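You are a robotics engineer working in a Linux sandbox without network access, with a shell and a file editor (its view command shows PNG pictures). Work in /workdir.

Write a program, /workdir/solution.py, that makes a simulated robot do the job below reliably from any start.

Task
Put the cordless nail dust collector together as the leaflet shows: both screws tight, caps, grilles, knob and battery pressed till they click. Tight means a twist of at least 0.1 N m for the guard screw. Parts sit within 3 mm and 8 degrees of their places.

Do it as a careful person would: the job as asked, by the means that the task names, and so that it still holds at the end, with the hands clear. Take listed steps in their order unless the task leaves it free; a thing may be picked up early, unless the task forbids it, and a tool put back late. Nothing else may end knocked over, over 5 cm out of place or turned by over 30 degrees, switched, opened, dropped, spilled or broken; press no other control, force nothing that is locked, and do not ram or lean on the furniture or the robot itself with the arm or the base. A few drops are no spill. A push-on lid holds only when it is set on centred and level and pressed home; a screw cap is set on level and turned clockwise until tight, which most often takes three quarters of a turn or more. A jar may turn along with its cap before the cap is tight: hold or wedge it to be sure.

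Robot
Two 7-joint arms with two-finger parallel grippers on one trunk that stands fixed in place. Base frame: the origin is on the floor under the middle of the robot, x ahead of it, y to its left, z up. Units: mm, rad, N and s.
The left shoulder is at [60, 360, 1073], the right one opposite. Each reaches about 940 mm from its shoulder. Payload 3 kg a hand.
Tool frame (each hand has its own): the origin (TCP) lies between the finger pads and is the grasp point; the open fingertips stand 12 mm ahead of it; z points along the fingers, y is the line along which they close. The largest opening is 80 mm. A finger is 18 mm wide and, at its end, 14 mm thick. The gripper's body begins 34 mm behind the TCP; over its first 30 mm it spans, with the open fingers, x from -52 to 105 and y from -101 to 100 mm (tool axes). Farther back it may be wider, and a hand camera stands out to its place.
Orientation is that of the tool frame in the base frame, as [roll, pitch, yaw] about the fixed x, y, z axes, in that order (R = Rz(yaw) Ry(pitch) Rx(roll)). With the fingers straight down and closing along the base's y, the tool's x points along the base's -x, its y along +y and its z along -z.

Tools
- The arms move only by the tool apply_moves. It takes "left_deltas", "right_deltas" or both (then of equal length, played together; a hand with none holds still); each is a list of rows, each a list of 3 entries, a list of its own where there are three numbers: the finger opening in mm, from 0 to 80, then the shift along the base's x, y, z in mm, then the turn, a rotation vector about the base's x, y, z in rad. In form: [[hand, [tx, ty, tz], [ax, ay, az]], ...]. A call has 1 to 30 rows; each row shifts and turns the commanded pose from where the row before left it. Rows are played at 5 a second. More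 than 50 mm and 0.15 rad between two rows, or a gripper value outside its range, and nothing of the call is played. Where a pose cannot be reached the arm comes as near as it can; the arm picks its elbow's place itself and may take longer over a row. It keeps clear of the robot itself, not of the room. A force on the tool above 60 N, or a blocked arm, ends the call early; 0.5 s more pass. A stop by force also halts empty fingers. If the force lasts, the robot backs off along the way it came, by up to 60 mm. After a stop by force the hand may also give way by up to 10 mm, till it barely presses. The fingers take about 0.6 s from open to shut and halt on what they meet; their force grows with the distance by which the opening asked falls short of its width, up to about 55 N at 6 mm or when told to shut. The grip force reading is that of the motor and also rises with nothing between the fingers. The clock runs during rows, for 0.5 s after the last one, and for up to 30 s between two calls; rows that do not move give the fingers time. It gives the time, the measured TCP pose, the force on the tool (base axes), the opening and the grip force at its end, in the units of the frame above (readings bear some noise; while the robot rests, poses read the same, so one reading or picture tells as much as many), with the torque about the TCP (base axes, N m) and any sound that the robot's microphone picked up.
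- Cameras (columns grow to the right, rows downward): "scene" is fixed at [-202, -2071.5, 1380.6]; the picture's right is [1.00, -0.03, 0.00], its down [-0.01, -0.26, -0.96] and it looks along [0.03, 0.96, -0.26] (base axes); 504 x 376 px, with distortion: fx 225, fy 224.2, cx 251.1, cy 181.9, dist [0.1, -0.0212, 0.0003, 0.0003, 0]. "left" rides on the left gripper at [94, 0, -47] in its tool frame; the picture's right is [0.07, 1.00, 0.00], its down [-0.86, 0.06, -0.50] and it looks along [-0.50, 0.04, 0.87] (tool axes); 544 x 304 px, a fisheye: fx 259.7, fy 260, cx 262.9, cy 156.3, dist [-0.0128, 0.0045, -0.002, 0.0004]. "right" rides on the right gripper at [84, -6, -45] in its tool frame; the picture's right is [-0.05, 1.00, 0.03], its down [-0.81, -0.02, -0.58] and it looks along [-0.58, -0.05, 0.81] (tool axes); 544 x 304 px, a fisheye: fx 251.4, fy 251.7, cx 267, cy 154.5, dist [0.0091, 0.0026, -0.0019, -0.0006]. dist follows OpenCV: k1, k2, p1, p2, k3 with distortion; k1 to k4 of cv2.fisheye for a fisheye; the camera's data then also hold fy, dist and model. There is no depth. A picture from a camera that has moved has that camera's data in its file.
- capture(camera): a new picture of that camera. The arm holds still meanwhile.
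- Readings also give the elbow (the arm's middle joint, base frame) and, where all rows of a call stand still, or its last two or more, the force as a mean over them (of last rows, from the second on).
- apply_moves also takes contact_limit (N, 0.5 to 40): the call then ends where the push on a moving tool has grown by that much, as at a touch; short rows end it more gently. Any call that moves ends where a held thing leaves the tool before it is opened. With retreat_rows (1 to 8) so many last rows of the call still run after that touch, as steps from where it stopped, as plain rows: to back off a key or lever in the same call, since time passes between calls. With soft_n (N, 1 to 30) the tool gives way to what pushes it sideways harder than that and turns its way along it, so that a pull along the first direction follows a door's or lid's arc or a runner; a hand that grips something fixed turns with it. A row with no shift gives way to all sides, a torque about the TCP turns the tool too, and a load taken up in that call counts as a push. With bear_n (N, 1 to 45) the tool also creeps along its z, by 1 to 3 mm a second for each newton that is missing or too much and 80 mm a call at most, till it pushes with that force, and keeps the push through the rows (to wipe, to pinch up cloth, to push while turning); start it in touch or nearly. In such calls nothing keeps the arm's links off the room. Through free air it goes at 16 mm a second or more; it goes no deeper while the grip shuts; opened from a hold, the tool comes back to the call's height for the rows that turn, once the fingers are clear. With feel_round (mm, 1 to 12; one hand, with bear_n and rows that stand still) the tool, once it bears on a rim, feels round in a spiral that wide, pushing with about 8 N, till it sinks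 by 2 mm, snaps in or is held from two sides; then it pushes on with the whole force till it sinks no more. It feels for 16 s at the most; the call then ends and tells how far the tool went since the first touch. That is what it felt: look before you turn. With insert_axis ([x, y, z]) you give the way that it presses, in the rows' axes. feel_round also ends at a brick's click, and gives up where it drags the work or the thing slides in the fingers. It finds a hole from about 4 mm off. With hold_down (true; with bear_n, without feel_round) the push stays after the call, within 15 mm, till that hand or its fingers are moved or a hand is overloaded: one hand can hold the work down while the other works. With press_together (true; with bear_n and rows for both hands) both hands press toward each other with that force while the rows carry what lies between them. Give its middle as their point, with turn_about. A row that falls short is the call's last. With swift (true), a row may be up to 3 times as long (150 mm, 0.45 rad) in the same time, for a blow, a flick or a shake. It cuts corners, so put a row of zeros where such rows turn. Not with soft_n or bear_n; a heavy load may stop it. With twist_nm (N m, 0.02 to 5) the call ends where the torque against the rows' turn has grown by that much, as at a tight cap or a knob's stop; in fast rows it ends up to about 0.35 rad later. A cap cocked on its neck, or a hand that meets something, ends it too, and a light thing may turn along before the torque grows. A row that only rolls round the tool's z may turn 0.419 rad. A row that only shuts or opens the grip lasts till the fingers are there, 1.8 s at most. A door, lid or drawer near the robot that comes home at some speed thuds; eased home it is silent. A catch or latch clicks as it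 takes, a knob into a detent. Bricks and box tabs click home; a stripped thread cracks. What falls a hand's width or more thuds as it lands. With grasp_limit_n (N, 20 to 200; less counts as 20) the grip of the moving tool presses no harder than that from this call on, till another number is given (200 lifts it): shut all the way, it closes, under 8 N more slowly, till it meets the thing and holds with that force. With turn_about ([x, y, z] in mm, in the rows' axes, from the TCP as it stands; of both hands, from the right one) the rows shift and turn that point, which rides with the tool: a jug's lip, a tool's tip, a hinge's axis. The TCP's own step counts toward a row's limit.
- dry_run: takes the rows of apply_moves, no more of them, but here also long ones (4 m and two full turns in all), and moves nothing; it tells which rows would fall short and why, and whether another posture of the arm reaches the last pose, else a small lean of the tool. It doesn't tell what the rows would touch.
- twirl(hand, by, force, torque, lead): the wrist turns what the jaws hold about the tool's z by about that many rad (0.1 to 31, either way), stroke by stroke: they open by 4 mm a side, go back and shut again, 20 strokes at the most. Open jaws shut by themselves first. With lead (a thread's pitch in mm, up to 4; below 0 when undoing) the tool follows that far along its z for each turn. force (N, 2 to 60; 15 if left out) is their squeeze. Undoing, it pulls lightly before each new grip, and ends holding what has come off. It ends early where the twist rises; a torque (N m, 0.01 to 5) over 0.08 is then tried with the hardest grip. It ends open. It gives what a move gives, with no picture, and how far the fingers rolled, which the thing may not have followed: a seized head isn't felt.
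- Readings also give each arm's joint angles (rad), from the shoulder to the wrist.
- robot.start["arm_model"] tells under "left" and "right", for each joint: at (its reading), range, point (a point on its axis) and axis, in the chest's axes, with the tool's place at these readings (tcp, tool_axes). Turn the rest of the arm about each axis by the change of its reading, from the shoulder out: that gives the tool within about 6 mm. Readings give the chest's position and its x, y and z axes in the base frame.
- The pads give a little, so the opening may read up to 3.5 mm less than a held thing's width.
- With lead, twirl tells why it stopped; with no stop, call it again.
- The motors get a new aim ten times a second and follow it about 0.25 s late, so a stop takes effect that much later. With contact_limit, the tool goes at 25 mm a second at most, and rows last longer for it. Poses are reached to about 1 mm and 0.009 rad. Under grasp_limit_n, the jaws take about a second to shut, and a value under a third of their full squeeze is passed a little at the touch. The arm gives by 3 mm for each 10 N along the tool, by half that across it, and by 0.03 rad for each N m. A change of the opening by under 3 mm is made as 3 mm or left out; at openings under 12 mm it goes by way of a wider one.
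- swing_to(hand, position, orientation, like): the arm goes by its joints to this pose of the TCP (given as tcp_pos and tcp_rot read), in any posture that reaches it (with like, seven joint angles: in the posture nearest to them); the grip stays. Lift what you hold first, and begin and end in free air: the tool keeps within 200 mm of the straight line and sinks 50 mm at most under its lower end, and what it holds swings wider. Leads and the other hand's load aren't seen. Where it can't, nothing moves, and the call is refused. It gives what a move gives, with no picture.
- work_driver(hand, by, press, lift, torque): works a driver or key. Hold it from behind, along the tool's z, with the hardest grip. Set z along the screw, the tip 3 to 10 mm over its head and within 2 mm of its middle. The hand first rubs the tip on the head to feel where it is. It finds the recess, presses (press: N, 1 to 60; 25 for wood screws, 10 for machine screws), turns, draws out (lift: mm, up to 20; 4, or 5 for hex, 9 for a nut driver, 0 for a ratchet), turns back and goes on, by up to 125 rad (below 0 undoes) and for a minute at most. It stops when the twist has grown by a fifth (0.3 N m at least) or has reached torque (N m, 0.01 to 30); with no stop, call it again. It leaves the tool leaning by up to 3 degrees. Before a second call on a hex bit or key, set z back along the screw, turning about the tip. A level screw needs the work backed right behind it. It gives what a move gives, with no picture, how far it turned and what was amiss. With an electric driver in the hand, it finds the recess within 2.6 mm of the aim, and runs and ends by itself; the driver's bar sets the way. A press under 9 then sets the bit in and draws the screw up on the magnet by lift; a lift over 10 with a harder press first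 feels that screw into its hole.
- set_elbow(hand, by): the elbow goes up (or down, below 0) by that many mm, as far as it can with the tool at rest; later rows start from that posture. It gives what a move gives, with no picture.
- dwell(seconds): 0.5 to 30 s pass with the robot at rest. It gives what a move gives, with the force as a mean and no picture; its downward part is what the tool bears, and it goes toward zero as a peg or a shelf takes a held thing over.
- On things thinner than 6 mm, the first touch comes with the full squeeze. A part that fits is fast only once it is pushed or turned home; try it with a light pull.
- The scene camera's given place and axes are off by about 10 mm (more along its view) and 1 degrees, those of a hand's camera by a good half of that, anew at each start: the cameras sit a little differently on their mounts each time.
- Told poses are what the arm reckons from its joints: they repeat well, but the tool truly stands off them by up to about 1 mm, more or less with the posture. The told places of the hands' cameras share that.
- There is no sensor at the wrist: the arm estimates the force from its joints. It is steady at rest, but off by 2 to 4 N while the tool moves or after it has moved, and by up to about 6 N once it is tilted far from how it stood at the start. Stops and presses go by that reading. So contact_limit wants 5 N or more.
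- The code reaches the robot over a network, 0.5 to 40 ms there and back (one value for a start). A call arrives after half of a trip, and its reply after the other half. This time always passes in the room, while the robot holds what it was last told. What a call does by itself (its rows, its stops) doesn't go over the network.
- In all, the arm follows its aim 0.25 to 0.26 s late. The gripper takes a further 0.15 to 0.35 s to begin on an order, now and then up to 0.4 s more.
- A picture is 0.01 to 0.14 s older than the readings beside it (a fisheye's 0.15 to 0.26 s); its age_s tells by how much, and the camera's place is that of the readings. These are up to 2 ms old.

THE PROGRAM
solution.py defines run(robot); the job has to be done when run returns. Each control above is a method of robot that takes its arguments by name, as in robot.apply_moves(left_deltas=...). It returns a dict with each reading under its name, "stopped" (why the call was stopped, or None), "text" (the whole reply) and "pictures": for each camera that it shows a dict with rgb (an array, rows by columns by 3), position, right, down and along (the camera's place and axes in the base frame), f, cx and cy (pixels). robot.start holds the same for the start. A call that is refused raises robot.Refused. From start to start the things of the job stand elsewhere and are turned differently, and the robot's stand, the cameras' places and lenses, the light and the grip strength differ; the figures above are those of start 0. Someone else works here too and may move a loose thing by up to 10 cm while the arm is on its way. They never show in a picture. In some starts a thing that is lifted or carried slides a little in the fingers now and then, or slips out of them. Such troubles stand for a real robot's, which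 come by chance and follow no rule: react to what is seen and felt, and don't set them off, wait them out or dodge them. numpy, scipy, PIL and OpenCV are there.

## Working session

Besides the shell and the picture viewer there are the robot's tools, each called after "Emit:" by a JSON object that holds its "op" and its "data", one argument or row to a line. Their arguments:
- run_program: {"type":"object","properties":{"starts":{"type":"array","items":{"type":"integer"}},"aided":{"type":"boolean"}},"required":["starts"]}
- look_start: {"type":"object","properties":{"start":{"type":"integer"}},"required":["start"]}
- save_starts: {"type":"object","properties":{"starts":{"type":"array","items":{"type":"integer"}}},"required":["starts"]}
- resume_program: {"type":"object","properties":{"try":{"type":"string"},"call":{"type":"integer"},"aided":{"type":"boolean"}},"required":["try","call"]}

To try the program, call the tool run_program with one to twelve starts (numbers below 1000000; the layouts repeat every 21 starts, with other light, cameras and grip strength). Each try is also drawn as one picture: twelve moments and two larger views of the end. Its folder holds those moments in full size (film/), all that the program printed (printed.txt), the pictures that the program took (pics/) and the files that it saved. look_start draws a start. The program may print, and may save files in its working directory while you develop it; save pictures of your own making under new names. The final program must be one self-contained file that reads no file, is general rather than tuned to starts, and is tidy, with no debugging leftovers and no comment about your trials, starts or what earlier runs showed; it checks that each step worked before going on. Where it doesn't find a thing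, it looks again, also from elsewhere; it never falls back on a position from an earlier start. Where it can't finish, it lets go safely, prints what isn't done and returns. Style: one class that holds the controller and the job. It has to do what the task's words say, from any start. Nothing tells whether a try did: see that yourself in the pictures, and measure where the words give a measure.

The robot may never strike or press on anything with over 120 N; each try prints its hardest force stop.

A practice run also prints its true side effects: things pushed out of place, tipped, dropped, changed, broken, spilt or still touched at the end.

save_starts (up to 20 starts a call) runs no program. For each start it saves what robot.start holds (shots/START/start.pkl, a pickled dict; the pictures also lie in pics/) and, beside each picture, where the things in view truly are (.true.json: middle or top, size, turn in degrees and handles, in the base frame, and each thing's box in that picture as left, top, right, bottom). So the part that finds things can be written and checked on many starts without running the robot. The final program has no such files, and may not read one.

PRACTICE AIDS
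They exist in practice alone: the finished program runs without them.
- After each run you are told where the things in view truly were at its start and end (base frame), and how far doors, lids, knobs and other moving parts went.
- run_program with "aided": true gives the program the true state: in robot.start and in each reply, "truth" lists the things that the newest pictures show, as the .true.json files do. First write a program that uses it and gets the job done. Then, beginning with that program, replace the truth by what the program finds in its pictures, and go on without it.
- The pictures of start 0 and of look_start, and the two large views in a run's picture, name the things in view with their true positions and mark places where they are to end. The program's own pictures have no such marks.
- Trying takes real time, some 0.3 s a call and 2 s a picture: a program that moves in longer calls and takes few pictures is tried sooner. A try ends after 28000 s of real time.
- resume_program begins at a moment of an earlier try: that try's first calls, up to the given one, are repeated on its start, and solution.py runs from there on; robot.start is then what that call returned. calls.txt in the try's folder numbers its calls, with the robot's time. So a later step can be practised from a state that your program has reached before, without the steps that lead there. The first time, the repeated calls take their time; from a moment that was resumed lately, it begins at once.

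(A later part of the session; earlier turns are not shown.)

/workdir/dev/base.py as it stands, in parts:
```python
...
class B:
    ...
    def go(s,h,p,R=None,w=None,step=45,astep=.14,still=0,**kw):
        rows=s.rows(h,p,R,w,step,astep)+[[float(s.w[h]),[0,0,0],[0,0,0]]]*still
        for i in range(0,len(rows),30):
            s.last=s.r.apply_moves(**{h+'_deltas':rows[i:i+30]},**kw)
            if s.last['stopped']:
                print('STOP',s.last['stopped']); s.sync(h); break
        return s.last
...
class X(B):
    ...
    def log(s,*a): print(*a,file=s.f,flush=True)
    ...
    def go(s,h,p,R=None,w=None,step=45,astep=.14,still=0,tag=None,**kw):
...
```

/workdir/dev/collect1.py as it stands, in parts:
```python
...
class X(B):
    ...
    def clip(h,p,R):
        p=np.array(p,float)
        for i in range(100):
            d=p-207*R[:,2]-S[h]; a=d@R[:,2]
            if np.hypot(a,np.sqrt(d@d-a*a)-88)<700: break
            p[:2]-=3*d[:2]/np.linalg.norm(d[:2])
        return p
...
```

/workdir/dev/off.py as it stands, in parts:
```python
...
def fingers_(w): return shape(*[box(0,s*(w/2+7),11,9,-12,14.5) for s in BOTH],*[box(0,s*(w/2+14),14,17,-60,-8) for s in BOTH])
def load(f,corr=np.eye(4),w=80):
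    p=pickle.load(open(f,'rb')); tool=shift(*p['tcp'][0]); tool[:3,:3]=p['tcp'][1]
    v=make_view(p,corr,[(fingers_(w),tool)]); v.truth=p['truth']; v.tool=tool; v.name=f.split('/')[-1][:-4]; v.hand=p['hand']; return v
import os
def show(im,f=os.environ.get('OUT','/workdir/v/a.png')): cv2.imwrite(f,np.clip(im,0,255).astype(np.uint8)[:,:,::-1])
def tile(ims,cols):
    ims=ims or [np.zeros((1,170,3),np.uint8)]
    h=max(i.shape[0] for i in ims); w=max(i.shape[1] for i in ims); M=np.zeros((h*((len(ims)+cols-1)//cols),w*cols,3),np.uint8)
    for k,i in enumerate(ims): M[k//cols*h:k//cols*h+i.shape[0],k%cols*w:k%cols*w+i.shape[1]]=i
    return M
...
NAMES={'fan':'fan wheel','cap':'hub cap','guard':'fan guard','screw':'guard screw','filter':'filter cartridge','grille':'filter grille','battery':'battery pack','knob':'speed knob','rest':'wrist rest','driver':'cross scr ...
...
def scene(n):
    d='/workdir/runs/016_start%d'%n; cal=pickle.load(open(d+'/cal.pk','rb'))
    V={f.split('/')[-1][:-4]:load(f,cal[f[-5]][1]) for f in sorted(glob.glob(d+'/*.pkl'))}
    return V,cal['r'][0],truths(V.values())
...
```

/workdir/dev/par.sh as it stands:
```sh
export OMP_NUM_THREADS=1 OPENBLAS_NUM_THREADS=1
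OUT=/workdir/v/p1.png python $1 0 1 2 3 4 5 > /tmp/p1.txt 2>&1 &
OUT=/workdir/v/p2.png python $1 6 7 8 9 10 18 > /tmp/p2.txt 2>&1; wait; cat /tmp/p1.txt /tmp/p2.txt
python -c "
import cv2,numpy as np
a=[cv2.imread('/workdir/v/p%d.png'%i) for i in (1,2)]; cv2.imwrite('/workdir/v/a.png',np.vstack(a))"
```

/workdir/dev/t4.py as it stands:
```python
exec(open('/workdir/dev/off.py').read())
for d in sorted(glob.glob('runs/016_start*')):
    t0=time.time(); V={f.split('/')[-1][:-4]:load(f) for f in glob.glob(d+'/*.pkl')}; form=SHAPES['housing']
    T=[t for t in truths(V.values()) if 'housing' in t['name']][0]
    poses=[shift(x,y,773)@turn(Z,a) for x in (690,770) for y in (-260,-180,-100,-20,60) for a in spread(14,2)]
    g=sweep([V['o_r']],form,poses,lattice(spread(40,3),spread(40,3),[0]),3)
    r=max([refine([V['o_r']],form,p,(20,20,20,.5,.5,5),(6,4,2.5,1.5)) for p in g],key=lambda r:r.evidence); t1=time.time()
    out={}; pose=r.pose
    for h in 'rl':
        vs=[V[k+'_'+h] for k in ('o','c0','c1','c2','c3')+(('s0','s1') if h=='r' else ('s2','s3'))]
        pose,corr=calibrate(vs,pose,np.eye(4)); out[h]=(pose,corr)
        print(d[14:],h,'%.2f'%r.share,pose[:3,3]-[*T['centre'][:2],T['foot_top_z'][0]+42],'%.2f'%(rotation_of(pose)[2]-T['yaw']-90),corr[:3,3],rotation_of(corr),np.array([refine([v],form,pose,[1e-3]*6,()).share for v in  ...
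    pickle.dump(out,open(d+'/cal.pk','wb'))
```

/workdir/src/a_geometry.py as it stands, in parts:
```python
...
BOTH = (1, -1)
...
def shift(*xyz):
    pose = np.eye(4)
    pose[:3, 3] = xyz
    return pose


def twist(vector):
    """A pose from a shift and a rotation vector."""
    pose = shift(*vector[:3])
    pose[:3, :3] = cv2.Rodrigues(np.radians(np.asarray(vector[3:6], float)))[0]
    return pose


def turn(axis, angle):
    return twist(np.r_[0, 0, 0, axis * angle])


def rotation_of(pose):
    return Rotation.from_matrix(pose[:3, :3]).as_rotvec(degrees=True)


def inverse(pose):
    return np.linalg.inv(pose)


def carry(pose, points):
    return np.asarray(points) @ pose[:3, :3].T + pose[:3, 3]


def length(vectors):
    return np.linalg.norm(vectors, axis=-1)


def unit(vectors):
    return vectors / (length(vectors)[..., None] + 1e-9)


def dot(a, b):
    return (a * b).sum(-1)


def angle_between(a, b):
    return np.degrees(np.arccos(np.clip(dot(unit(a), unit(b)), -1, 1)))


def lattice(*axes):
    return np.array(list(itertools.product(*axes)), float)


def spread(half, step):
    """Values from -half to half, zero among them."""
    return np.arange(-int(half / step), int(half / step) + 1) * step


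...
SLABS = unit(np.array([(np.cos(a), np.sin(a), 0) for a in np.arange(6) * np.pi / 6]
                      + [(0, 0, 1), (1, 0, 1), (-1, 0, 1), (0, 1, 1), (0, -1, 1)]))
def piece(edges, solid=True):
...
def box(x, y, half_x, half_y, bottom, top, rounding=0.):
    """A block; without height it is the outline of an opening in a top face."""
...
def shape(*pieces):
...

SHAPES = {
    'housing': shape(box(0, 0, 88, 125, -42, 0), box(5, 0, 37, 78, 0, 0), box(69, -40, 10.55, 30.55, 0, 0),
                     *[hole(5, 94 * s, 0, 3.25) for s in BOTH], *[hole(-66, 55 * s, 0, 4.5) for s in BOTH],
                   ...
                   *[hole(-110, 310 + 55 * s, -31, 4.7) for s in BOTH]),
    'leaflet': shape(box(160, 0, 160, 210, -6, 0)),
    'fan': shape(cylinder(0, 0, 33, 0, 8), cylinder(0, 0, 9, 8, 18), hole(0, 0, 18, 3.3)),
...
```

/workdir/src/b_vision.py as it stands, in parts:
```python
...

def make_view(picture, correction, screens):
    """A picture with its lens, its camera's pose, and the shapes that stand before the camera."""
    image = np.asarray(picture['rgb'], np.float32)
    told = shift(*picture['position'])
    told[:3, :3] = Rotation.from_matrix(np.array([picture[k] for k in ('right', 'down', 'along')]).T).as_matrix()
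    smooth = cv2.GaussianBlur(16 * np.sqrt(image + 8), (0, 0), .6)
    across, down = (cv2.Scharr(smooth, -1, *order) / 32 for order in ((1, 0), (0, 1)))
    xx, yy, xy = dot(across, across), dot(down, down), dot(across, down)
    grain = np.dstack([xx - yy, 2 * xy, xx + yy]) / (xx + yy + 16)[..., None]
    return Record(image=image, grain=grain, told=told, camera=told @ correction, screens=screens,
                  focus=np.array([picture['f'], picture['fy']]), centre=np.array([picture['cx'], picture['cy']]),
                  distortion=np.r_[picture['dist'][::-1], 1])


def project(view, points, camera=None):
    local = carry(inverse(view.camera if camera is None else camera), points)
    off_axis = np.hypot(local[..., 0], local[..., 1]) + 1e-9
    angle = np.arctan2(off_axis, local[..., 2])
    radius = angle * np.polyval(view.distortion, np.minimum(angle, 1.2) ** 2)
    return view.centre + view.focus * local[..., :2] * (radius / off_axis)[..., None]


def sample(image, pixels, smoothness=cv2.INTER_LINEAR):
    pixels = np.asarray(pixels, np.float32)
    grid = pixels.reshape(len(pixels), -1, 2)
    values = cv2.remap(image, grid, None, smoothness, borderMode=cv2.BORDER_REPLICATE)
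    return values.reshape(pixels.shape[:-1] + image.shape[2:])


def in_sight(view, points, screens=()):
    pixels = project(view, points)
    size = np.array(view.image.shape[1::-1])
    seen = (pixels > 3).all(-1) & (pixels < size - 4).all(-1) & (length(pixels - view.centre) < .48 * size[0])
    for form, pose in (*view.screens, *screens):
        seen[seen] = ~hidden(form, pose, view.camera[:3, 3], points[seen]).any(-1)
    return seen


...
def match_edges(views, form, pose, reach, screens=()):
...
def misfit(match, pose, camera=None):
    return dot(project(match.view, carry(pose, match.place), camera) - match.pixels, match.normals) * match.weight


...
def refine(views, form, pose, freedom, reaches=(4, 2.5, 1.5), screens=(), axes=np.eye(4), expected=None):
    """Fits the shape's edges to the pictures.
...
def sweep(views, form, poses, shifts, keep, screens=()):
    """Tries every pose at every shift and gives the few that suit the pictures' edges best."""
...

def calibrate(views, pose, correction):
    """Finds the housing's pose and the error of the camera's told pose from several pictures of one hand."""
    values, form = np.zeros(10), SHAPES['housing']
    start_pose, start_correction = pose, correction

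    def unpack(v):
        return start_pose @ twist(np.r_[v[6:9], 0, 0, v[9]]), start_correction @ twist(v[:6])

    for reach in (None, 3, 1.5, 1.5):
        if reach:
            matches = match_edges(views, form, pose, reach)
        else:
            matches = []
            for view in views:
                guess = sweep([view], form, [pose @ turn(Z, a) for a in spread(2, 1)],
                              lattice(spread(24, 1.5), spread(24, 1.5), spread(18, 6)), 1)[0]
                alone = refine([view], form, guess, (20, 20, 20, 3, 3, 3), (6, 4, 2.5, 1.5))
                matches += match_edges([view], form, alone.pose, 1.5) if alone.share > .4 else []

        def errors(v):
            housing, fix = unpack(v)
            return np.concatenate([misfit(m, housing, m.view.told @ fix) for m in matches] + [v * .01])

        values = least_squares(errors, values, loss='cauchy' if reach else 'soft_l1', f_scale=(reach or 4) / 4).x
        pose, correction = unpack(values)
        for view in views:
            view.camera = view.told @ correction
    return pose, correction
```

```bash
cd /workdir
python - <<'E'
s=open('src/a_geometry.py').read()
s=s.replace('''SHAPES = {
''','''def fingers(opening):
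    return shape(*[box(0, s * (opening / 2 + 7.3), 9.3, 8, -12, 12.7) for s in BOTH],
                 *[box(0, s * (opening / 2 + 14), 12, 15, -60, -6) for s in BOTH])


def pad(side):
    """The edges of an open finger's pad that its own camera sees."""
    return piece([np.r_[8.5, side * y, z, Y, X, X, 0] for y in np.arange(41.5, 49) for z in (-5.3, 11.7)]
                 + [np.r_[8.5, side * 49.5, z, Z, X, X, 0] for z in np.arange(-4, 11, 1.5)]
                 + [np.r_[-8.5, side * 40, z, Z, X, X, 0] for z in (-4, -2.5, -1, 7.5, 9, 10.5)])


SHAPES = {
    'pads': shape(*map(pad, BOTH)),
''')
open('src/a_geometry.py','w').write(s)
s=open('src/b_vision.py').read()
s=s[:s.index("def calibrate")]+'''def best_fit(views, form, poses, freedom, **options):
    return max((refine(views, form, pose, freedom, **options) for pose in poses), key=lambda fit: fit.evidence)


def calibrate(views, housing):
    """The housing's pose, and the error of the camera's told pose, from pictures of one open hand.

    The housing, seen from several sides, gives the camera's turn; the finger pads give its place.
    """
    form, pads, values = SHAPES['housing'], SHAPES['pads'], np.zeros(10)
    bare = [Record(**{**vars(v), 'screens': [], 'camera': inverse(v.tool) @ v.told}) for v in views]
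    mount, guess, on_pads = bare[0].camera, housing, []

    def unpack(v):
        return guess @ twist(np.r_[v[6:9], 0, 0, v[9]]), twist(v[:6])

    def errors(v):
        pose, fix = unpack(v)
        return np.concatenate([misfit(m, pose, m.view.told @ fix) for m in on_housing]
                              + [misfit(m, np.eye(4), mount @ fix) for m in on_pads] + [v * .01])

    on_housing = []
    for view in views:
        poses = sweep([view], form, [housing @ turn(Z, a) for a in spread(2, 1)],
                      lattice(spread(30, 1.5), spread(30, 1.5), spread(18, 6)), 2)
        alone = best_fit([view], form, poses, (20, 20, 20, 3, 3, 3), reaches=(6, 4, 2.5, 1.5))
        on_housing += match_edges([view], form, alone.pose, 1.5) if alone.share > .4 else []
    for step, reach in enumerate((3, 2, 1.5, 1.5, 1.5)):
        values = least_squares(errors, values, loss='cauchy' if step else 'soft_l1', f_scale=reach / 3).x
        housing, correction = unpack(values)
        for view, own in zip(views, bare):
            view.camera, own.camera = view.told @ correction, mount @ correction
        on_housing = match_edges(views, form, housing, reach)
        if step == 1:
            poses = sweep(bare, pads, [np.eye(4)], lattice(*[spread(5, .7)] * 3), 1)
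            seen = best_fit(bare, pads, poses, (9, 9, 9, .01, .01, .01))
            on_pads = match_edges(bare, pads, seen.pose, 1.5) if seen.share > .35 else []
    return housing, correction
'''
s=s.replace('''def make_view(picture, correction, screens):
    """A picture with its lens, its camera's pose, and the shapes that stand before the camera."""''','''def make_view(picture, offset, correction, tool, opening):
    """A picture with its lens, its camera's pose, and the fingers that stand before the camera."""''')
s=s.replace("told = shift(*picture['position'])","told = shift(*offset + picture['position'])").replace("camera=told @ correction, screens=screens,","camera=told @ correction,\n                  tool=tool, screens=[(fingers(opening), tool)],")
open('src/b_vision.py','w').write(s)
s=open('dev/off.py').read()
s=s.replace("v=make_view(p,corr,[(fingers_(w),tool)])","v=make_view(p,np.zeros(3),corr,tool,w)")
open('dev/off.py','w').write(s)
s=open('dev/t4.py').read()
s=s.replace("calibrate(vs,pose,np.eye(4))","calibrate(vs,pose)").replace("for d in sorted(glob.glob('runs/016_start*')):","for d in ['runs/016_start'+a for a in sys.argv[1:]]:")
a=s.index("        print("); b=s.index("    pickle.dump")
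s=s[:a]+"        print(d[14:],h,(pose[:3,3]-[*T['centre'][:2],T['foot_top_z'][0]+42]).round(1),'%.2f'%refine(vs,form,pose,[1e-3]*6,()).share,end=' | ' if h=='r' else '\\n')\n"+s[b:]
open('dev/t4.py','w').write(s)
E
sh dev/par.sh dev/t4.py
```

```text
0 r [-0.1 -0.8 -0.9] 0.86 | 0 l [ 0.5 -1.  -2.1] 0.76
1 r [-0.9  0.1 -1.3] 0.82 | 1 l [ 0.2 -0.1 -0.7] 0.76
2 r [-0.2 -0.7 -2.6] 0.76 | 2 l [ 1.5  0.4 -1.8] 0.83
3 r [-0.4 -0.8 -1.5] 0.77 | 3 l [ 0.5 -0.3  0.4] 0.74
4 r [ 0.6 -1.5 -1.6] 0.71 | 4 l [2.2 0.6 0.1] 0.77
5 r [ 0.6 -0.2 -1.9] 0.74 | 5 l [ 1.  -0.6 -0.4] 0.79
6 r [ 0.6 -0.5 -1.6] 0.84 | 6 l [ 0.3 -0.  -1.6] 0.82
7 r [ 0.4  0.7 -1.2] 0.79 | 7 l [0.9 0.2 0.2] 0.75
8 r [0.9 0.2 1.1] 0.82 | 8 l [0.5 1.1 0.4] 0.79
9 r [-0.2  0.3 -1.2] 0.80 | 9 l [ 0.2 -0.1 -0.1] 0.72
10 r [ 0.1 -0.7 -1.4] 0.73 | 10 l [-0.4 -1.4 -1.3] 0.71
18 r [-0.3  1.3  0.7] 0.82 | 18 l [ 0.5  1.3 -0.8] 0.76
```

```bash
cd /workdir && sed -i 's/for z in (-5.3, 11.7)/for z in (-5.8, 11.2)/; s/(-4, -2.5, -1, 7.5, 9, 10.5)/(-4.5, -3, -1.5, 7, 8.5, 10)/' src/a_geometry.py && cat > src/c_finding.py <<'E'


# ---------------------------------------------------------------- the parts
# Heights are measured from the housing's top. A part's own frame stands at its foot, turned as when assembled.

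BOARD, TABLE = -42., -54.
UPRIGHT, ON_SIDE, UPSIDE_DOWN = (turn(Y, a) for a in (0, 90, 180))


def kind_of_part(name, seats, entry, breadth, tint=None, attitudes=(UPRIGHT,), turned=False):
    """entry: how far above its seat the part meets the housing. turned: the part is round."""
    return Record(name=name, form=SHAPES[name], seats=[shift(*seat) for seat in seats], entry=entry, breadth=breadth,
                  tint=tint, attitudes=attitudes, turned=turned, small=SHAPES[name].radius < 20,
                  spins=np.array([turn(Z, a) for a in range(0, 360, 10 if turned else 180)]))


FAN = kind_of_part('fan', [(5, -41, -30), (5, 41, -30)], 30, 60, (-150, .45), turned=True)
CAP = kind_of_part('cap', [(5, -41, -11.5), (5, 41, -11.5)], 6, 17, (-2, .8), (UPRIGHT, ON_SIDE, UPSIDE_DOWN), True)
GUARD = kind_of_part('guard', [(5, 0, 0)], 7, 86)
SCREW = kind_of_part('screw', [(5, 94, 0), (5, -94, 0)], 4, 11, None, (turn(Y, 74), UPSIDE_DOWN), True)
FILTER = kind_of_part('filter', [(5, 41, 4), (5, -41, 4)], 6, 50, (41, .22))
GRILLE = kind_of_part('grille', [(5, 41, 17), (5, -41, 17)], 7, 50)
BATTERY = kind_of_part('battery', [(69, -40, -24)], 24, 40, (135, .25), (UPRIGHT, ON_SIDE))
KNOB = kind_of_part('knob', [(69, 70, 1.7)], 9.5, 26, None, (UPRIGHT, ON_SIDE, UPSIDE_DOWN), True)
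REST = kind_of_part('rest', [(-66, 0, -11)], 11, 34, (-15, .25), [turn(Y, a) for a in (0, 33, -33, 90, -90)])
DRIVER = kind_of_part('driver', [], 0, 26, (28, .6), (turn(Y, 88),), True)


# ---------------------------------------------------------------- finding the parts

PLAN_CELL = 1.5
PLAN = lattice(spread(270, PLAN_CELL) + 40, spread(600, PLAN_CELL), [BOARD + 4]).reshape(361, 801, 3)


def blur(image, sigma):
    return cv2.GaussianBlur(np.asarray(image, np.float32), (0, 0), sigma)


def disc(radius):
    return cv2.getStructuringElement(cv2.MORPH_ELLIPSE, (2 * radius + 1,) * 2)


def cover(view, things, border=0):
    """The pixels that the things fill, with a border in pixels."""
    mask = np.zeros(view.image.shape[:2], np.uint8)
    for form, pose in things:
        for solid in form.solids:
            corners = np.clip(project(view, carry(pose, solid.hull)), -2000, 2000)
            cv2.fillConvexPoly(mask, cv2.convexHull(corners.round().astype(np.int32)), 1)
    return cv2.dilate(mask, disc(border))


def colours(view, board, things):
    """The view's colours as logarithms, measured against the board's grey."""
    if not hasattr(view, 'colour'):
        points = carry(board, lattice(spread(150, 8), spread(430, 8), [BOARD]))
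        pixels, colour = project(view, points), np.log(blur(view.image, .7) + 8)
        bare = in_sight(view, points) & (sample(cover(view, things, 2), pixels) == 0)
        view.colour = colour - np.median(sample(colour, pixels)[bare] if bare.sum() > 20 else colour.reshape(-1, 3), 0)
    return view.colour


def likeness(kind, colour):
    """From 0 to 1: how much the colours are that of the kind of part."""
    chroma = colour @ np.exp(2j * np.pi * np.arange(3) / 3).astype(np.complex64)
    if kind.tint is None:
        return np.clip(2 - np.abs(chroma) / .15, 0, 1) * (np.clip(-colour.mean(-1), 0, 1) if kind is GUARD else 1)
    chroma = chroma * np.exp(-1j * np.radians(kind.tint[0])) / kind.tint[1]
    return np.clip(chroma.real - 1.3 * np.abs(chroma.imag), 0, 1) * np.clip(3.2 - chroma.real, 0, 1)


def cue(kind, colour, free):
    """A map that peaks where a part of the kind may lie, from colours laid out on the board's plane."""
    size, light, match = kind.breadth / PLAN_CELL, colour.mean(-1), likeness(kind, colour) * free
    if kind.tint or kind is GUARD:
        return blur(match, .3 * size) - cv2.blur(match, (int(2.5 * size),) * 2)
    across, down = np.gradient(light)
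    grain = (across + 1j * down) ** 2 * match
    if kind is KNOB:
        grain /= np.abs(grain) + 4e-4
        offsets = lattice(spread(13, 1), spread(13, 1)).reshape(27, 27, 2) @ (1, 1j)
        ring = np.exp(2j * np.angle(offsets) - (np.abs(offsets) - size / 2) ** 2 / 2) / (8 * size)
        roundness = cv2.filter2D(grain.real, -1, ring.real) + cv2.filter2D(grain.imag, -1, ring.imag)
        return blur(cv2.dilate(np.maximum(roundness, 0) ** 2, disc(2)), 1.5) * match
    striped = np.hypot(blur(grain.real, .3 * size), blur(grain.imag, .3 * size))
    if kind is GRILLE:
        return 4 * np.sqrt(striped)
    speckled = np.sqrt(np.maximum(blur(np.abs(grain), .3 * size) - 1.1 * striped, 0))
    return 6 * np.sqrt(speckled * blur(cv2.morphologyEx(light, cv2.MORPH_TOPHAT, disc(4)) * free, .3 * size))


def likely_spots(kind, views, board, things, front, count):
    """The most promising places for a part of the kind, apart from the things known and behind the table's front."""
    total, weights = np.zeros((2,) + PLAN.shape[:2])
    points = carry(board, PLAN)
    for view in views:
        pixels, ray = project(view, points), view.camera[:3, 3] - points
        free = in_picture(view, pixels) & (sample(cover(view, [*things, *view.screens], 2), pixels) == 0)
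        weight = (ray[..., 2] * 9e4 / length(ray) ** 3) ** 2 * blur(free, .15 * min(kind.breadth, 30)) ** 6
        total += weight * cue(kind, sample(colours(view, board, things), pixels), free)
        weights += weight
    merit = total / (weights + .05) * (PLAN[..., 0] > front)
    spots, least = [], max(.08, .25 * merit.max())
    while len(spots) < count and merit.max() > least:
        peak, cut = np.unravel_index(merit.argmax(), merit.shape), .45 * merit.max()
        around = length(points - points[peak]) < 1.6 * kind.form.radius
        labels = cv2.connectedComponents((around & (merit > cut)).astype(np.uint8))[1]
        blob = labels == labels[peak]
        spots.append(np.average(points[blob], 0, merit[blob] - cut * (kind.form.radius < 60)))
        merit[blob | (length(points - spots[-1]) < 1.2 * kind.form.radius + 4)] = 0
    return spots


def best_views(views, point, count, things=()):
    seeing = [v for v in views if in_sight(v, point + lattice(*[spread(6, 6)] * 3), things).mean() > .3]
    return sorted(seeing, key=lambda v: length(v.camera[:3, 3] - point))[:count]


def nearby(things, point, distance):
    return [(form, pose) for form, pose in things if length(carry(pose, form.hull) - point).min() < distance]


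def purity(kind, views, pose):
    """From 0 to 1: how well the colours inside the part's outline suit its kind."""
    values = np.concatenate([likeness(kind, v.colour[cover(v, [(kind.form, pose)]) > 0]) for v in views])
    return values.sum() / (len(values) + 5)


def resting(form, pose, spot, level):
    """The pose moved so that the shape's middle is over the spot and its lowest point at the level."""
    return shift(*(spot - carry(pose, form.middle))[:2], level - carry(pose, form.hull)[:, 2].min()) @ pose


def grounds(kind, board, spot):
    """The levels and slopes on which a part may rest at the spot: the board, the table, or the step between."""
    local = carry(inverse(board), spot) + 5 * X
    beyond = np.abs(local[:2]) - (165, 440)
    edge = np.cross(Z, board[:3, beyond.argmax()]) * np.sign(local[beyond.argmax()])
    options = [(BOARD, 0, beyond.max() < 20), (TABLE, 0, beyond.max() > -5),
               (TABLE, 17, not kind.small and -15 < beyond.max() < kind.form.radius)]
    return [(board[2, 3] + level, turn(edge, slope)) for level, slope, possible in options if possible]


def play_of(kind):
    """How far a resting part's pose may stand off a first guess."""
    return (4, 4, .7, .5, .5, 10) if kind.small else (4, 4, 3, 5, 5, 6)


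def examine(kind, views, board, things, spot):
    """The best fit of a part of the kind at the spot, over all the ways in which it can lie, or None."""
    form, views = kind.form, best_views(views, spot, 5, things)
    for view in views:
        colours(view, board, things)
    things, fits = nearby(things, spot, form.radius + 60), []
    span = spread(9 if kind.small else 20, .6 + .018 * form.radius)
    for attitude, (level, slope) in itertools.product(kind.attitudes if views else [], grounds(kind, board, spot)):
        yaws = np.arange(0, 360 if kind.turned else 180, min(15, 300 / form.radius))
        poses = [resting(form, slope @ turn(Z, yaw) @ attitude, spot, level)
                 for yaw in ([0] if kind.turned and abs(attitude[2, 2]) > .99 else yaws)]
        if form.radius > 60:
            poses = sorted(poses, key=lambda pose: -purity(kind, views[:2], pose))[:16]
        poses = sweep(views[:3], form, poses, lattice(span, span, [0]), 6 if kind is SCREW else 2, things)
        fits.append(best_fit(views, form, poses, play_of(kind), screens=things))
    return max(fits, key=lambda fit: fit.evidence, default=None)


def label_up(views, pose, things):
    """The battery's pose, turned end for end if its lettering is not at the top."""
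    lettering = 0
    for view, face in itertools.product(views, BOTH):
        ends = [carry(pose, lattice([10 * face], spread(22, .5), 23 + end * np.arange(9, 19, .5))) for end in BOTH]
        ray = view.camera[:3, 3] - pose[:3, 3]
        facing = face * unit(ray) @ pose[:3, 0]
        if facing > .3 and all(in_sight(view, end[::37], things).all() for end in ends):
            top, bottom = (sample(view.image, project(view, end))[:, 0].std() for end in ends)
            lettering += facing * (top - bottom)
    return pose if lettering >= 0 else pose @ shift(0, 0, 46) @ turn(X, 180)
E
python - <<'E'
s=open('src/b_vision.py').read()
s=s.replace('''def in_sight(view, points, screens=()):
    pixels = project(view, points)
    size = np.array(view.image.shape[1::-1])
    seen = (pixels > 3).all(-1) & (pixels < size - 4).all(-1) & (length(pixels - view.centre) < .48 * size[0])
''','''def in_picture(view, pixels):
    size = np.array(view.image.shape[1::-1])
    return (pixels > 3).all(-1) & (pixels < size - 4).all(-1) & (length(pixels - view.centre) < .47 * size[0])


def in_sight(view, points, screens=()):
    seen = in_picture(view, project(view, points))
''')
open('src/b_vision.py','w').write(s)
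s=open('src/a_geometry.py').read()
s=s.replace("""    'leaflet': shape(""","""    'blocks': shape(box(-45, -205, 12, 40, -42, -26), box(-110, 310, 14, 75, -42, -31)),
    'leaflet': shape(""")
open('src/a_geometry.py','w').write(s)
E
cat > src/d_planning.py <<'E'


# ---------------------------------------------------------------- where a hand can go

SIDE = {'left': 1, 'right': -1}
DOWN = turn(Y, 180)
FINGERTIP = 12.5
SPARE = 8
MAP_CORNER, MAP_SIZE = np.array([200, -900]), np.array([1100, 1700])


def sheet(x_from, x_to, half_y, z, step=10):
    return lattice(np.linspace(x_from, x_to, int((x_to - x_from) / step) + 2),
                   np.linspace(-half_y, half_y, int(2 * half_y / step) + 2), [z])


BODY = np.vstack([sheet(-19, 19, 104, -33.5), lattice((-30, 30), spread(100, 14), [-100]),
                  sheet(-52, -24, 17, -44), sheet(-53, -52, 17, -77), sheet(76, 103, 22, -42), sheet(110, 111, 22, -62),
                  lattice((-34, 34), (-88, -60, 60, 88), [-125]),
                  [turn(Z, a)[:3, 0] * 47 - Z * z for a in range(0, 360, 30) for z in (104, 135, 170, 220, 280)]])
FINGER = np.vstack([lattice(spread(9, 3), np.linspace(0, 14.5 + SPARE / 2, 7), [FINGERTIP])]
                   + [lattice(spread(9.5, 4.75), (0, back / 2, back), [z])
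                      for z, back in ((5, 20), (-3, 22), (-12, 26), (-24, 30))])


def finger_points(widths):
    """Points of both fingers, over their way from a little open to shut on the widths."""
    one = FINGER + np.multiply.outer(widths, Y / 2)[..., None, :]
    return np.concatenate([one, one * (1, -1, 1)], -2)


def carry_each(poses, points):
    return points @ poses[:, :3, :3].transpose(0, 2, 1) + poses[:, None, :3, 3]


def make_terrain(things, table):
    """The height of the things over each square mm of the table, as it is and widened by several margins."""
    heights = np.full(MAP_SIZE, table, np.float32)
    for form, pose in things:
        back = inverse(pose)
        rise = SLABS @ back[:3, 2] + 1e-9
        for solid in form.solids:
            cells = np.clip(carry(pose, solid.hull)[:, :2] - MAP_CORNER, 0, MAP_SIZE - 2).astype(int)
            window = tuple(slice(a, b + 2) for a, b in zip(cells.min(0), cells.max(0)))
            start = ((np.moveaxis(np.mgrid[window], 0, -1) + MAP_CORNER) @ back[:3, :2].T + back[:3, 3]) @ SLABS.T
            near, far = (solid.low - .5 - start) / rise, (solid.high + .5 - start) / rise
            bottom, top = np.minimum(near, far).max(-1), np.maximum(near, far).min(-1)
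            heights[window] = np.maximum(heights[window], np.where(bottom < top, top, 0))
    return {margin: cv2.dilate(heights, disc(margin)) for margin in (0, 2, 4, 6, 9, 15)}


def headroom(terrain, margin, points):
    """How far the points are above whatever stands within the margin of them."""
    cells = np.clip(points[..., :2] - MAP_CORNER + .5, 0, MAP_SIZE - 1).astype(int)
    return points[..., 2] - terrain[margin][cells[..., 0], cells[..., 1]]


def strain(terrain, shoulder, tools):
    """How awkward the arm's easiest posture is at each pose of the tool; infinite where it has none."""
    roll = np.arange(-195, 106, 7.5)
    sine, cosine = np.sin(np.radians(roll))[:, None], np.cos(np.radians(roll))[:, None]
    x, y, z, place = (tools[:, None, :3, column] for column in range(4))
    outward = -cosine * x - np.sign(shoulder[1]) * sine * y
    wrist = place - 207 * z - 88 * outward
    span, line = length(wrist - shoulder), unit(wrist - shoulder)
    crook = np.arccos(np.clip((392.8 ** 2 + span ** 2 - 326.6 ** 2) / (2 * 392.8 * span), -1, 1)) + .2116
    ahead, aside = dot(line, z), dot(line, outward)
    opening = np.cos(crook) / np.hypot(ahead, aside)
    room = headroom(terrain, 15, wrist[..., None, :] + lattice((-25, 25), (-25, 25), [0])).min(-1)
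    costs = []
    for branch in BOTH:
        bend = np.arctan2(aside, ahead) + branch * np.arccos(np.minimum(opening, 1))
        forearm = np.cos(bend)[..., None] * z + np.sin(bend)[..., None] * outward
        elbow = line * np.cos(crook)[..., None] - forearm
        swivel = angle_between(elbow, Z - line * line[..., 2:])
        winding = angle_between(np.cross(z, outward), np.cross(line, elbow))
        cost = ((swivel / 70) ** 2 + (winding / 150) ** 2 + ((roll + 45) / 170) ** 4
                + (np.maximum(span - 665, 0) / 28) ** 2 + 4 * np.maximum(.3 - bend, 0))
        possible = (opening < 1) & (span < 711) & (swivel < 75) & (winding < 145) & (bend > -.3) & (room > 65)
        costs.append(np.where(possible, cost, np.inf).min(1))
    return np.minimum(*costs)


def crowding(terrain, tools, widths):
    """How close the hand comes to things at each pose of the tool; infinite where it would touch."""
    body, tips = carry_each(tools, BODY), carry_each(tools, finger_points(widths))
    cost = np.zeros(len(tools))
    for penalty, beside_tips, beside_body, below_body in ((np.inf, 2, 6, 1.5), (2.5, 4, 9, 3.5), (.6, 6, 15, 10)):
        cost[headroom(terrain, beside_body, body).min(1) < below_body] += penalty
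        cost[headroom(terrain, beside_tips, tips).min(1) < -3] += penalty
    return cost


def appraise(terrain, shoulders, tools, widths, floors=0):
    """For each arm, the cost of each pose of the tool. The fingertips must stay above the floors."""
    costs = np.full((len(shoulders), len(tools)), np.inf)
    lowest = tools[:, 2, 3] - dot(np.abs(tools[:, 2, :3]), np.stack(np.broadcast_arrays(9, widths / 2 + 14, FINGERTIP), -1))
    candidates = np.flatnonzero((tools[:, 2, 2] < -.24) & (np.abs(tools[:, 2, 1]) < .5) & (lowest > floors - .4))
    for batch in np.array_split(candidates, len(candidates) // 1000 + 1):
        cost = crowding(terrain, tools[batch], widths[batch]) + 1.5 * (1 + tools[batch, 2, 2]) + 2 * np.abs(tools[batch, 2, 1])
        batch, cost = batch[np.isfinite(cost)], cost[np.isfinite(cost)]
        for arm, shoulder in enumerate(shoulders):
            costs[arm, batch] = cost + strain(terrain, shoulder, tools[batch])
    return costs


def lean_and_yaw(tool):
    """Splits the tool's turn into a lean from straight down and a yaw."""
    lean = unit(np.cross(-Z, tool[:3, 2])) * angle_between(-Z, tool[:3, 2])
    return lean, rotation_of(twist(np.r_[0, 0, 0, -lean]) @ tool @ DOWN)[2]


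def route(shoulder, start, goal):
    """Poses from start to goal, along which the wrist turns the way that its range allows."""
    ends = []
    for tool in (start, goal):
        lean, yaw = lean_and_yaw(tool)
        away = tool[:3, 3] - shoulder
        middle = np.degrees(np.arctan2(away[1], away[0])) - 45 * np.sign(shoulder[1])
        ends.append(np.r_[tool[:3, 3], lean, (yaw - middle + 180) % 360 - 180 + middle])
    count = int(max(length((ends[1] - ends[0])[:3]) / 42, length((ends[1] - ends[0])[3:]) / 7)) + 1
    return np.array([twist(values) @ turn(Z, values[6]) @ DOWN for values in np.linspace(*ends, 4 * count + 1)])


# ---------------------------------------------------------------- how to hold and move a part

def grip(tool, width, cost, seats=True):
    """A way to hold a part, with the camera on either side. seats: it is exact enough to seat the part."""
    return [Record(tool=tool @ DOWN @ turn(Z, a), width=width, cost=cost, seats=seats) for a in (0, 180)]


def leaning_grips(width, floor, leans, frame=np.eye(4), cost=0.):
    """Grips across the part's axis, leaning toward x, with the fingers' low corner at the floor."""
    corners = np.interp(leans, (0, 15, 30, 45, 70), (9, 7, 5, 4.5, -1))
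    return [g for lean, corner in zip(leans, corners) for g in
            grip(frame @ shift(corner, 0, floor) @ turn(Y, lean) @ shift(-9, 0, FINGERTIP), width, cost + min(lean, 30) / 25)]


def tumbling_grips(width, height, floor):
    leans = (0, 10, 20, 32, 44, 56, 68)
    return (leaning_grips(width, floor, leans) + leaning_grips(width, floor, leans, shift(0, 0, height) @ UPSIDE_DOWN)
            + grip(shift(FINGERTIP - 6, 0, height / 2) @ ON_SIDE, width, 1.5))


GRIPS = {
    'fan': leaning_grips(18, 9, (0, 10, 20, 32)),
    'cap': tumbling_grips(17, 10, 1.3),
    'guard': leaning_grips(8, 11, (0, 10, 20, 32, 42)),
    'screw': leaning_grips(11, 11.2, [0]) + grip(shift(-4.6, 0, 8.8) @ turn(Y, 74) @ shift(-9, 0, FINGERTIP), 11, 1) + [
        g for yaw in range(0, 360, 30) for lean in (0, 15, 30) for g in
        grip(turn(Y, -74) @ shift(10, 0, -2) @ turn(Z, yaw) @ shift(9 - lean / 6, 0, 0) @ turn(Y, lean)
             @ shift(-9, 0, FINGERTIP), 11 + 5 * abs(np.sin(np.radians(yaw))),
             2 + lean / 15 + 3 * abs(np.sin(np.radians(yaw))), False)],
    'filter': leaning_grips(70, 9.5, (0, 10, 20, 32, 42), turn(Z, 90)) + leaning_grips(50, 6, (0, 10, 20, 32, 42)),
    'grille': leaning_grips(56, 4.5, (0, 10, 20, 32, 42)) + leaning_grips(76, 3, (0, 10, 20, 32, 42), turn(Z, 90), 4),
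    'battery': leaning_grips(60, 30, (0, 10, 20, 32, 45, 58, 70, 76)) + grip(shift(7, 0, 23) @ ON_SIDE, 60, 0, False)
    + grip(shift(7, 0, 23) @ ON_SIDE @ turn(Z, 90), 46, 0, False) + leaning_grips(20, 30, (0, 15, 30), turn(Z, 90)),
    'knob': tumbling_grips(26, 16, 4),
    'rest': [g for roll in (0, 12, 24, 36, 90) for y in (0, 20, -20) for lean in (0, 15, -15) for g in
             grip(shift(0, y, 22) @ turn(Y, roll) @ turn(X, lean) @ shift(0, 0, 5) @ turn(Z, 90),
                  22 * np.cos(np.radians(roll)) + 10 * np.sin(np.radians(roll)) + 12,
                  (abs(y) + abs(lean)) / 15, roll < 15)],
    'driver': [g for lean in (50, 56, 62) for z in (166, 172) for g in
               grip(shift(0, 0, z) @ turn(Y, -lean) @ shift(0, 0, 3), 33, (lean - 50) / 8)[:1]],
}
TOPPLING = {'cap': (0, 10, -10, 20, -20), 'knob': (0, 10, -10, 20, -20), 'battery': (0, 7, -7), 'rest': (0, 20, -20)}
RELAY_COST = 4


def free_spots(terrain, board, count=12):
    """The middles of the widest bare patches of the board."""
    points = carry(board, lattice(np.arange(-174, 166, 2), spread(444, 2), [BOARD])).reshape(170, -1, 3)
    room = cv2.distanceTransform((np.abs(headroom(terrain, 0, points)) < 2.5).astype(np.uint8), cv2.DIST_L2, 5) * 2
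    spots = []
    while len(spots) < count and room.max() > 24:
        spots.append(points[np.unravel_index(room.argmax(), room.shape)])
        room[length(points - spots[-1]) < 85] = 0
    return spots


def stop(pose, landings=None, cost=0., seat=False):
    """A pose that a part can rest in, and the poses from which it settles there when let go."""
    return Record(pose=pose, landings=landings or [pose], cost=cost, seat=seat)


def relays(kind, terrain, board):
    """The stops on the bare board where the part can be set down and taken anew."""
    stops, level = [], board[2, 3] + BOARD
    rim_points = kind.form.hull[::len(kind.form.hull) // 150 + 1]
    for spot, attitude in itertools.product(free_spots(terrain, board, 18), kind.attitudes[:1 if kind is SCREW else 3]):
        for yaw in range(0, 360 if kind.turned or attitude is ON_SIDE else 180, 30 if kind.form.radius < 60 else 15):
            pose = resting(kind.form, board @ turn(Z, yaw) @ attitude, spot, level)
            footprint = carry(pose, rim_points) * (1, 1, 0) + level * Z
            if headroom(terrain, 9, footprint).min() > -2.5 and headroom(terrain, 0, footprint).max() < 2.5:
                tilts = TOPPLING.get(kind.name, [0])[:1 if kind is REST and attitude[2, 2] > .99 else None]
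                stops.append(stop(pose, [resting(kind.form, pose @ turn(Y, a), spot, level) for a in tilts],
                                  RELAY_COST + (headroom(terrain, 15, footprint).min() < -2.5)))
    return stops


def holds(kind, terrain, shoulders, groups, spins):
    """For each group of a part's poses, each arm and each grip: the least cost, and the pose that has it."""
    grips = GRIPS[kind.name]
    poses = np.array([pose @ spin for group in groups for pose in group for spin in spins])
    floors = np.repeat([carry(pose, kind.form.hull)[:, 2].min() for group in groups for pose in group], len(spins) * len(grips))
    tilts = np.repeat([angle_between(pose[:3, 2], group[0][:3, 2]) for group in groups for pose in group], len(spins))
    tools = (poses[:, None] @ np.array([g.tool for g in grips])).reshape(-1, 4, 4)
    costs = appraise(terrain, shoulders, tools, np.tile([g.width for g in grips], len(poses)), floors)
    costs = costs.reshape(len(shoulders), len(poses), -1) + tilts[:, None] / 12
    ends = np.cumsum([0] + [len(group) * len(spins) for group in groups])
    return (np.array([costs[:, a:b].min(1) for a, b in zip(ends, ends[1:])]),
            np.array([poses[a + costs[:, a:b].argmin(1)] for a, b in zip(ends, ends[1:])]))


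def next_hop(kind, terrain, shoulders, start, goal, stops, doubts, aside=False):
    """The first pick and place on the cheapest way from start to goal, by way of any of the stops.

    doubts adds a cost for each arm and grip at the start. With aside, the hop must end on a stop.
    """
    grips, places = GRIPS[kind.name], [goal] + sorted(stops, key=lambda s: not s.seat)
    costs, poses = {}, {}
    for action, groups in (('take', [[s.pose] for s in places]), ('put', [s.landings for s in places])):
        seats = sum(s.seat for s in places)
        found = [holds(kind, terrain, shoulders, some, spins) for some, spins in
                 ((groups[:seats], kind.spins), (groups[seats:], kind.spins[::len(kind.spins) // 2])) if some]
        costs[action], poses[action] = (np.concatenate(column) for column in zip(*found))
    costs['put'] += [[[s.cost + (g.cost if g.seats or not s.seat else np.inf) for g in grips]] for s in places]
    remaining = np.r_[0, np.full(len(stops), 50. if aside else np.inf)]
    for _ in range(3):
        onward = (costs['put'] + remaining[:, None, None]).min(0)
        remaining = np.minimum(remaining, (costs['take'] + onward).min((1, 2)))
    remaining[0] = np.inf if aside else 0
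    first, spun = holds(kind, terrain, shoulders, [[start]], kind.spins)
    total = first + doubts + costs['put'] + remaining[:, None, None]
    place, arm, way = np.unravel_index(total.argmin(), total.shape)
    return Record(cost=total.min(), arm=arm, way=way, grip=grips[way], start=spun[0, arm, way],
                  end=poses['put'][place, arm, way], stop=places[place])
E
cat > dev/t16.py <<'E'
exec(open('/workdir/dev/off.py').read())
K={k.name:k for k in (FAN,CAP,GUARD,SCREW,FILTER,GRILLE,BATTERY,KNOB,REST,DRIVER)}; SH=np.array([[60,360,1073.],[60,-360,1073]])
for n in map(int,sys.argv[1:]):
    V,H,T=scene(n); found,leaf=pickle.load(open('runs/016_start%d/found.pk'%n,'rb')); out=[]
    sl=np.clip(max(length((carry(p,SHAPES[k].middle)-SH)[:,:2]).min() for k,p in found)-795,0,90); S=shift(-sl,0,0); H=S@H
    found=[[k,S@p] for k,p in found]+[['screw',resting(SCREW.form,turn(Z,t['yaw'])@turn(Y,74),carry(S,t['centre']),H[2,3]+(BOARD if t['centre'][2]>H[2,3]-43 else TABLE))] for t in {t['yaw']//20:t for t in T if t['name']==NAMES['screw']}.values()][:2]
    for kind in list(K.values())[:-1]:
        for f,seat in zip([f for f in found if f[0]==kind.name],kind.seats):
            if abs(f[1][2,2])>.99: f[1]=resting(kind.form,turn(Z,rotation_of(f[1])[2]),carry(f[1],kind.form.middle),H[2,3]+BOARD)
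            t0=time.time(); ter=make_terrain([(SHAPES['housing'],H),(SHAPES['board'],H),(SHAPES['leaflet'],leaf)]+[(SHAPES[g[0]],g[1]) for g in found if g is not f],H[2,3]+TABLE)
            goal=stop(H@seat@shift(0,0,3*(kind is GRILLE)),seat=True); h=next_hop(kind,ter,SH,f[1],goal,[],0); c=h.cost
            if c>RELAY_COST+2: h=next_hop(kind,ter,SH,f[1],goal,relays(kind,ter,H)+([stop(H@shift(-66,55*s,-11),cost=3,seat=True) for s in BOTH] if kind is SCREW else []),0)
            out.append('%s%s%.0f%s'%(kind.name[:3],'LR'[h.arm],h.cost,'' if h.stop is goal else '%s(%.0fs)'%('h' if h.stop.seat else 'r',time.time()-t0))); f[1]=H@seat@shift(0,0,-7*(kind is SCREW))
    print(n,int(sl),*out)
show(tile([],1))
E
sh dev/par.sh dev/t16.py
```

```text
0 34 fanLinf fanLinf capLinf capLinf guaL4 scrR9r(2s) scrR11r(2s) filR0 filR1 griR0 griR1 batL7r(1s) knoR0 resLinf
1 41 fanLinf fanLinf capLinf capLinf guaL1 scrL12r(3s) scrR12r(3s) filR4r(1s) filR0 griR0 griR0 batR11r(2s) knoR0 resL4
2 65 fanLinf fanLinf capLinf capLinf guaL1 scrR5 scrR3 filR5r(1s) filR0 griR1 griR0 batR0 knoR0 resL3
3 52 fanLinf fanLinf capLinf capLinf guaL1 scrL18r(2s) scrLinf filR0 filR0 griR0 griR1 batR14r(1s) knoR0 resL3
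4 88 fanLinf fanLinf capLinf capLinf guaL1 scrR10r(3s) filR0 filR0 griR0 griR0 batR8r(2s) knoR2 resR3
5 57 fanLinf fanLinf capLinf capLinf guaL1 scrR14r(3s) scrLinf filR0 filR0 griR0 griR1 batR8r(2s) knoL1 resL3
6 18 fanLinf fanLinf capLinf capLinf guaL1 scrLinf scrR9r(3s) filR4r(1s) filR0 griR0 griR4 batR7r(2s) knoR0 resR3
7 0 fanLinf fanLinf capLinf capLinf guaL1 scrLinf filR0 filR1 griR0 griR0 batR11r(2s) knoR1 resR5
8 56 fanLinf fanLinf capLinf capLinf guaL0 scrR5 scrR3 filR4r(1s) filR2 griR0 griR1 batR7r(2s) knoLinf resL3
9 10 fanLinf fanLinf capLinf capLinf guaL2 scrR6 scrR11r(2s) filR0 filR1 griR1 griR1 batR11r(2s) knoR1 resR5
10 25 fanLinf fanLinf capLinf capLinf guaL3 scrR20r(1s) scrR14r(1s) filR0 filR0 griR0 griR1 batR14r(1s) knoR2 resL3
18 0 fanLinf fanLinf capLinf capLinf guaL1 scrR6h(3s) scrR17r(3s) filR0 filR0 griR0 griR0 batR8r(2s) knoR1 resL3
```

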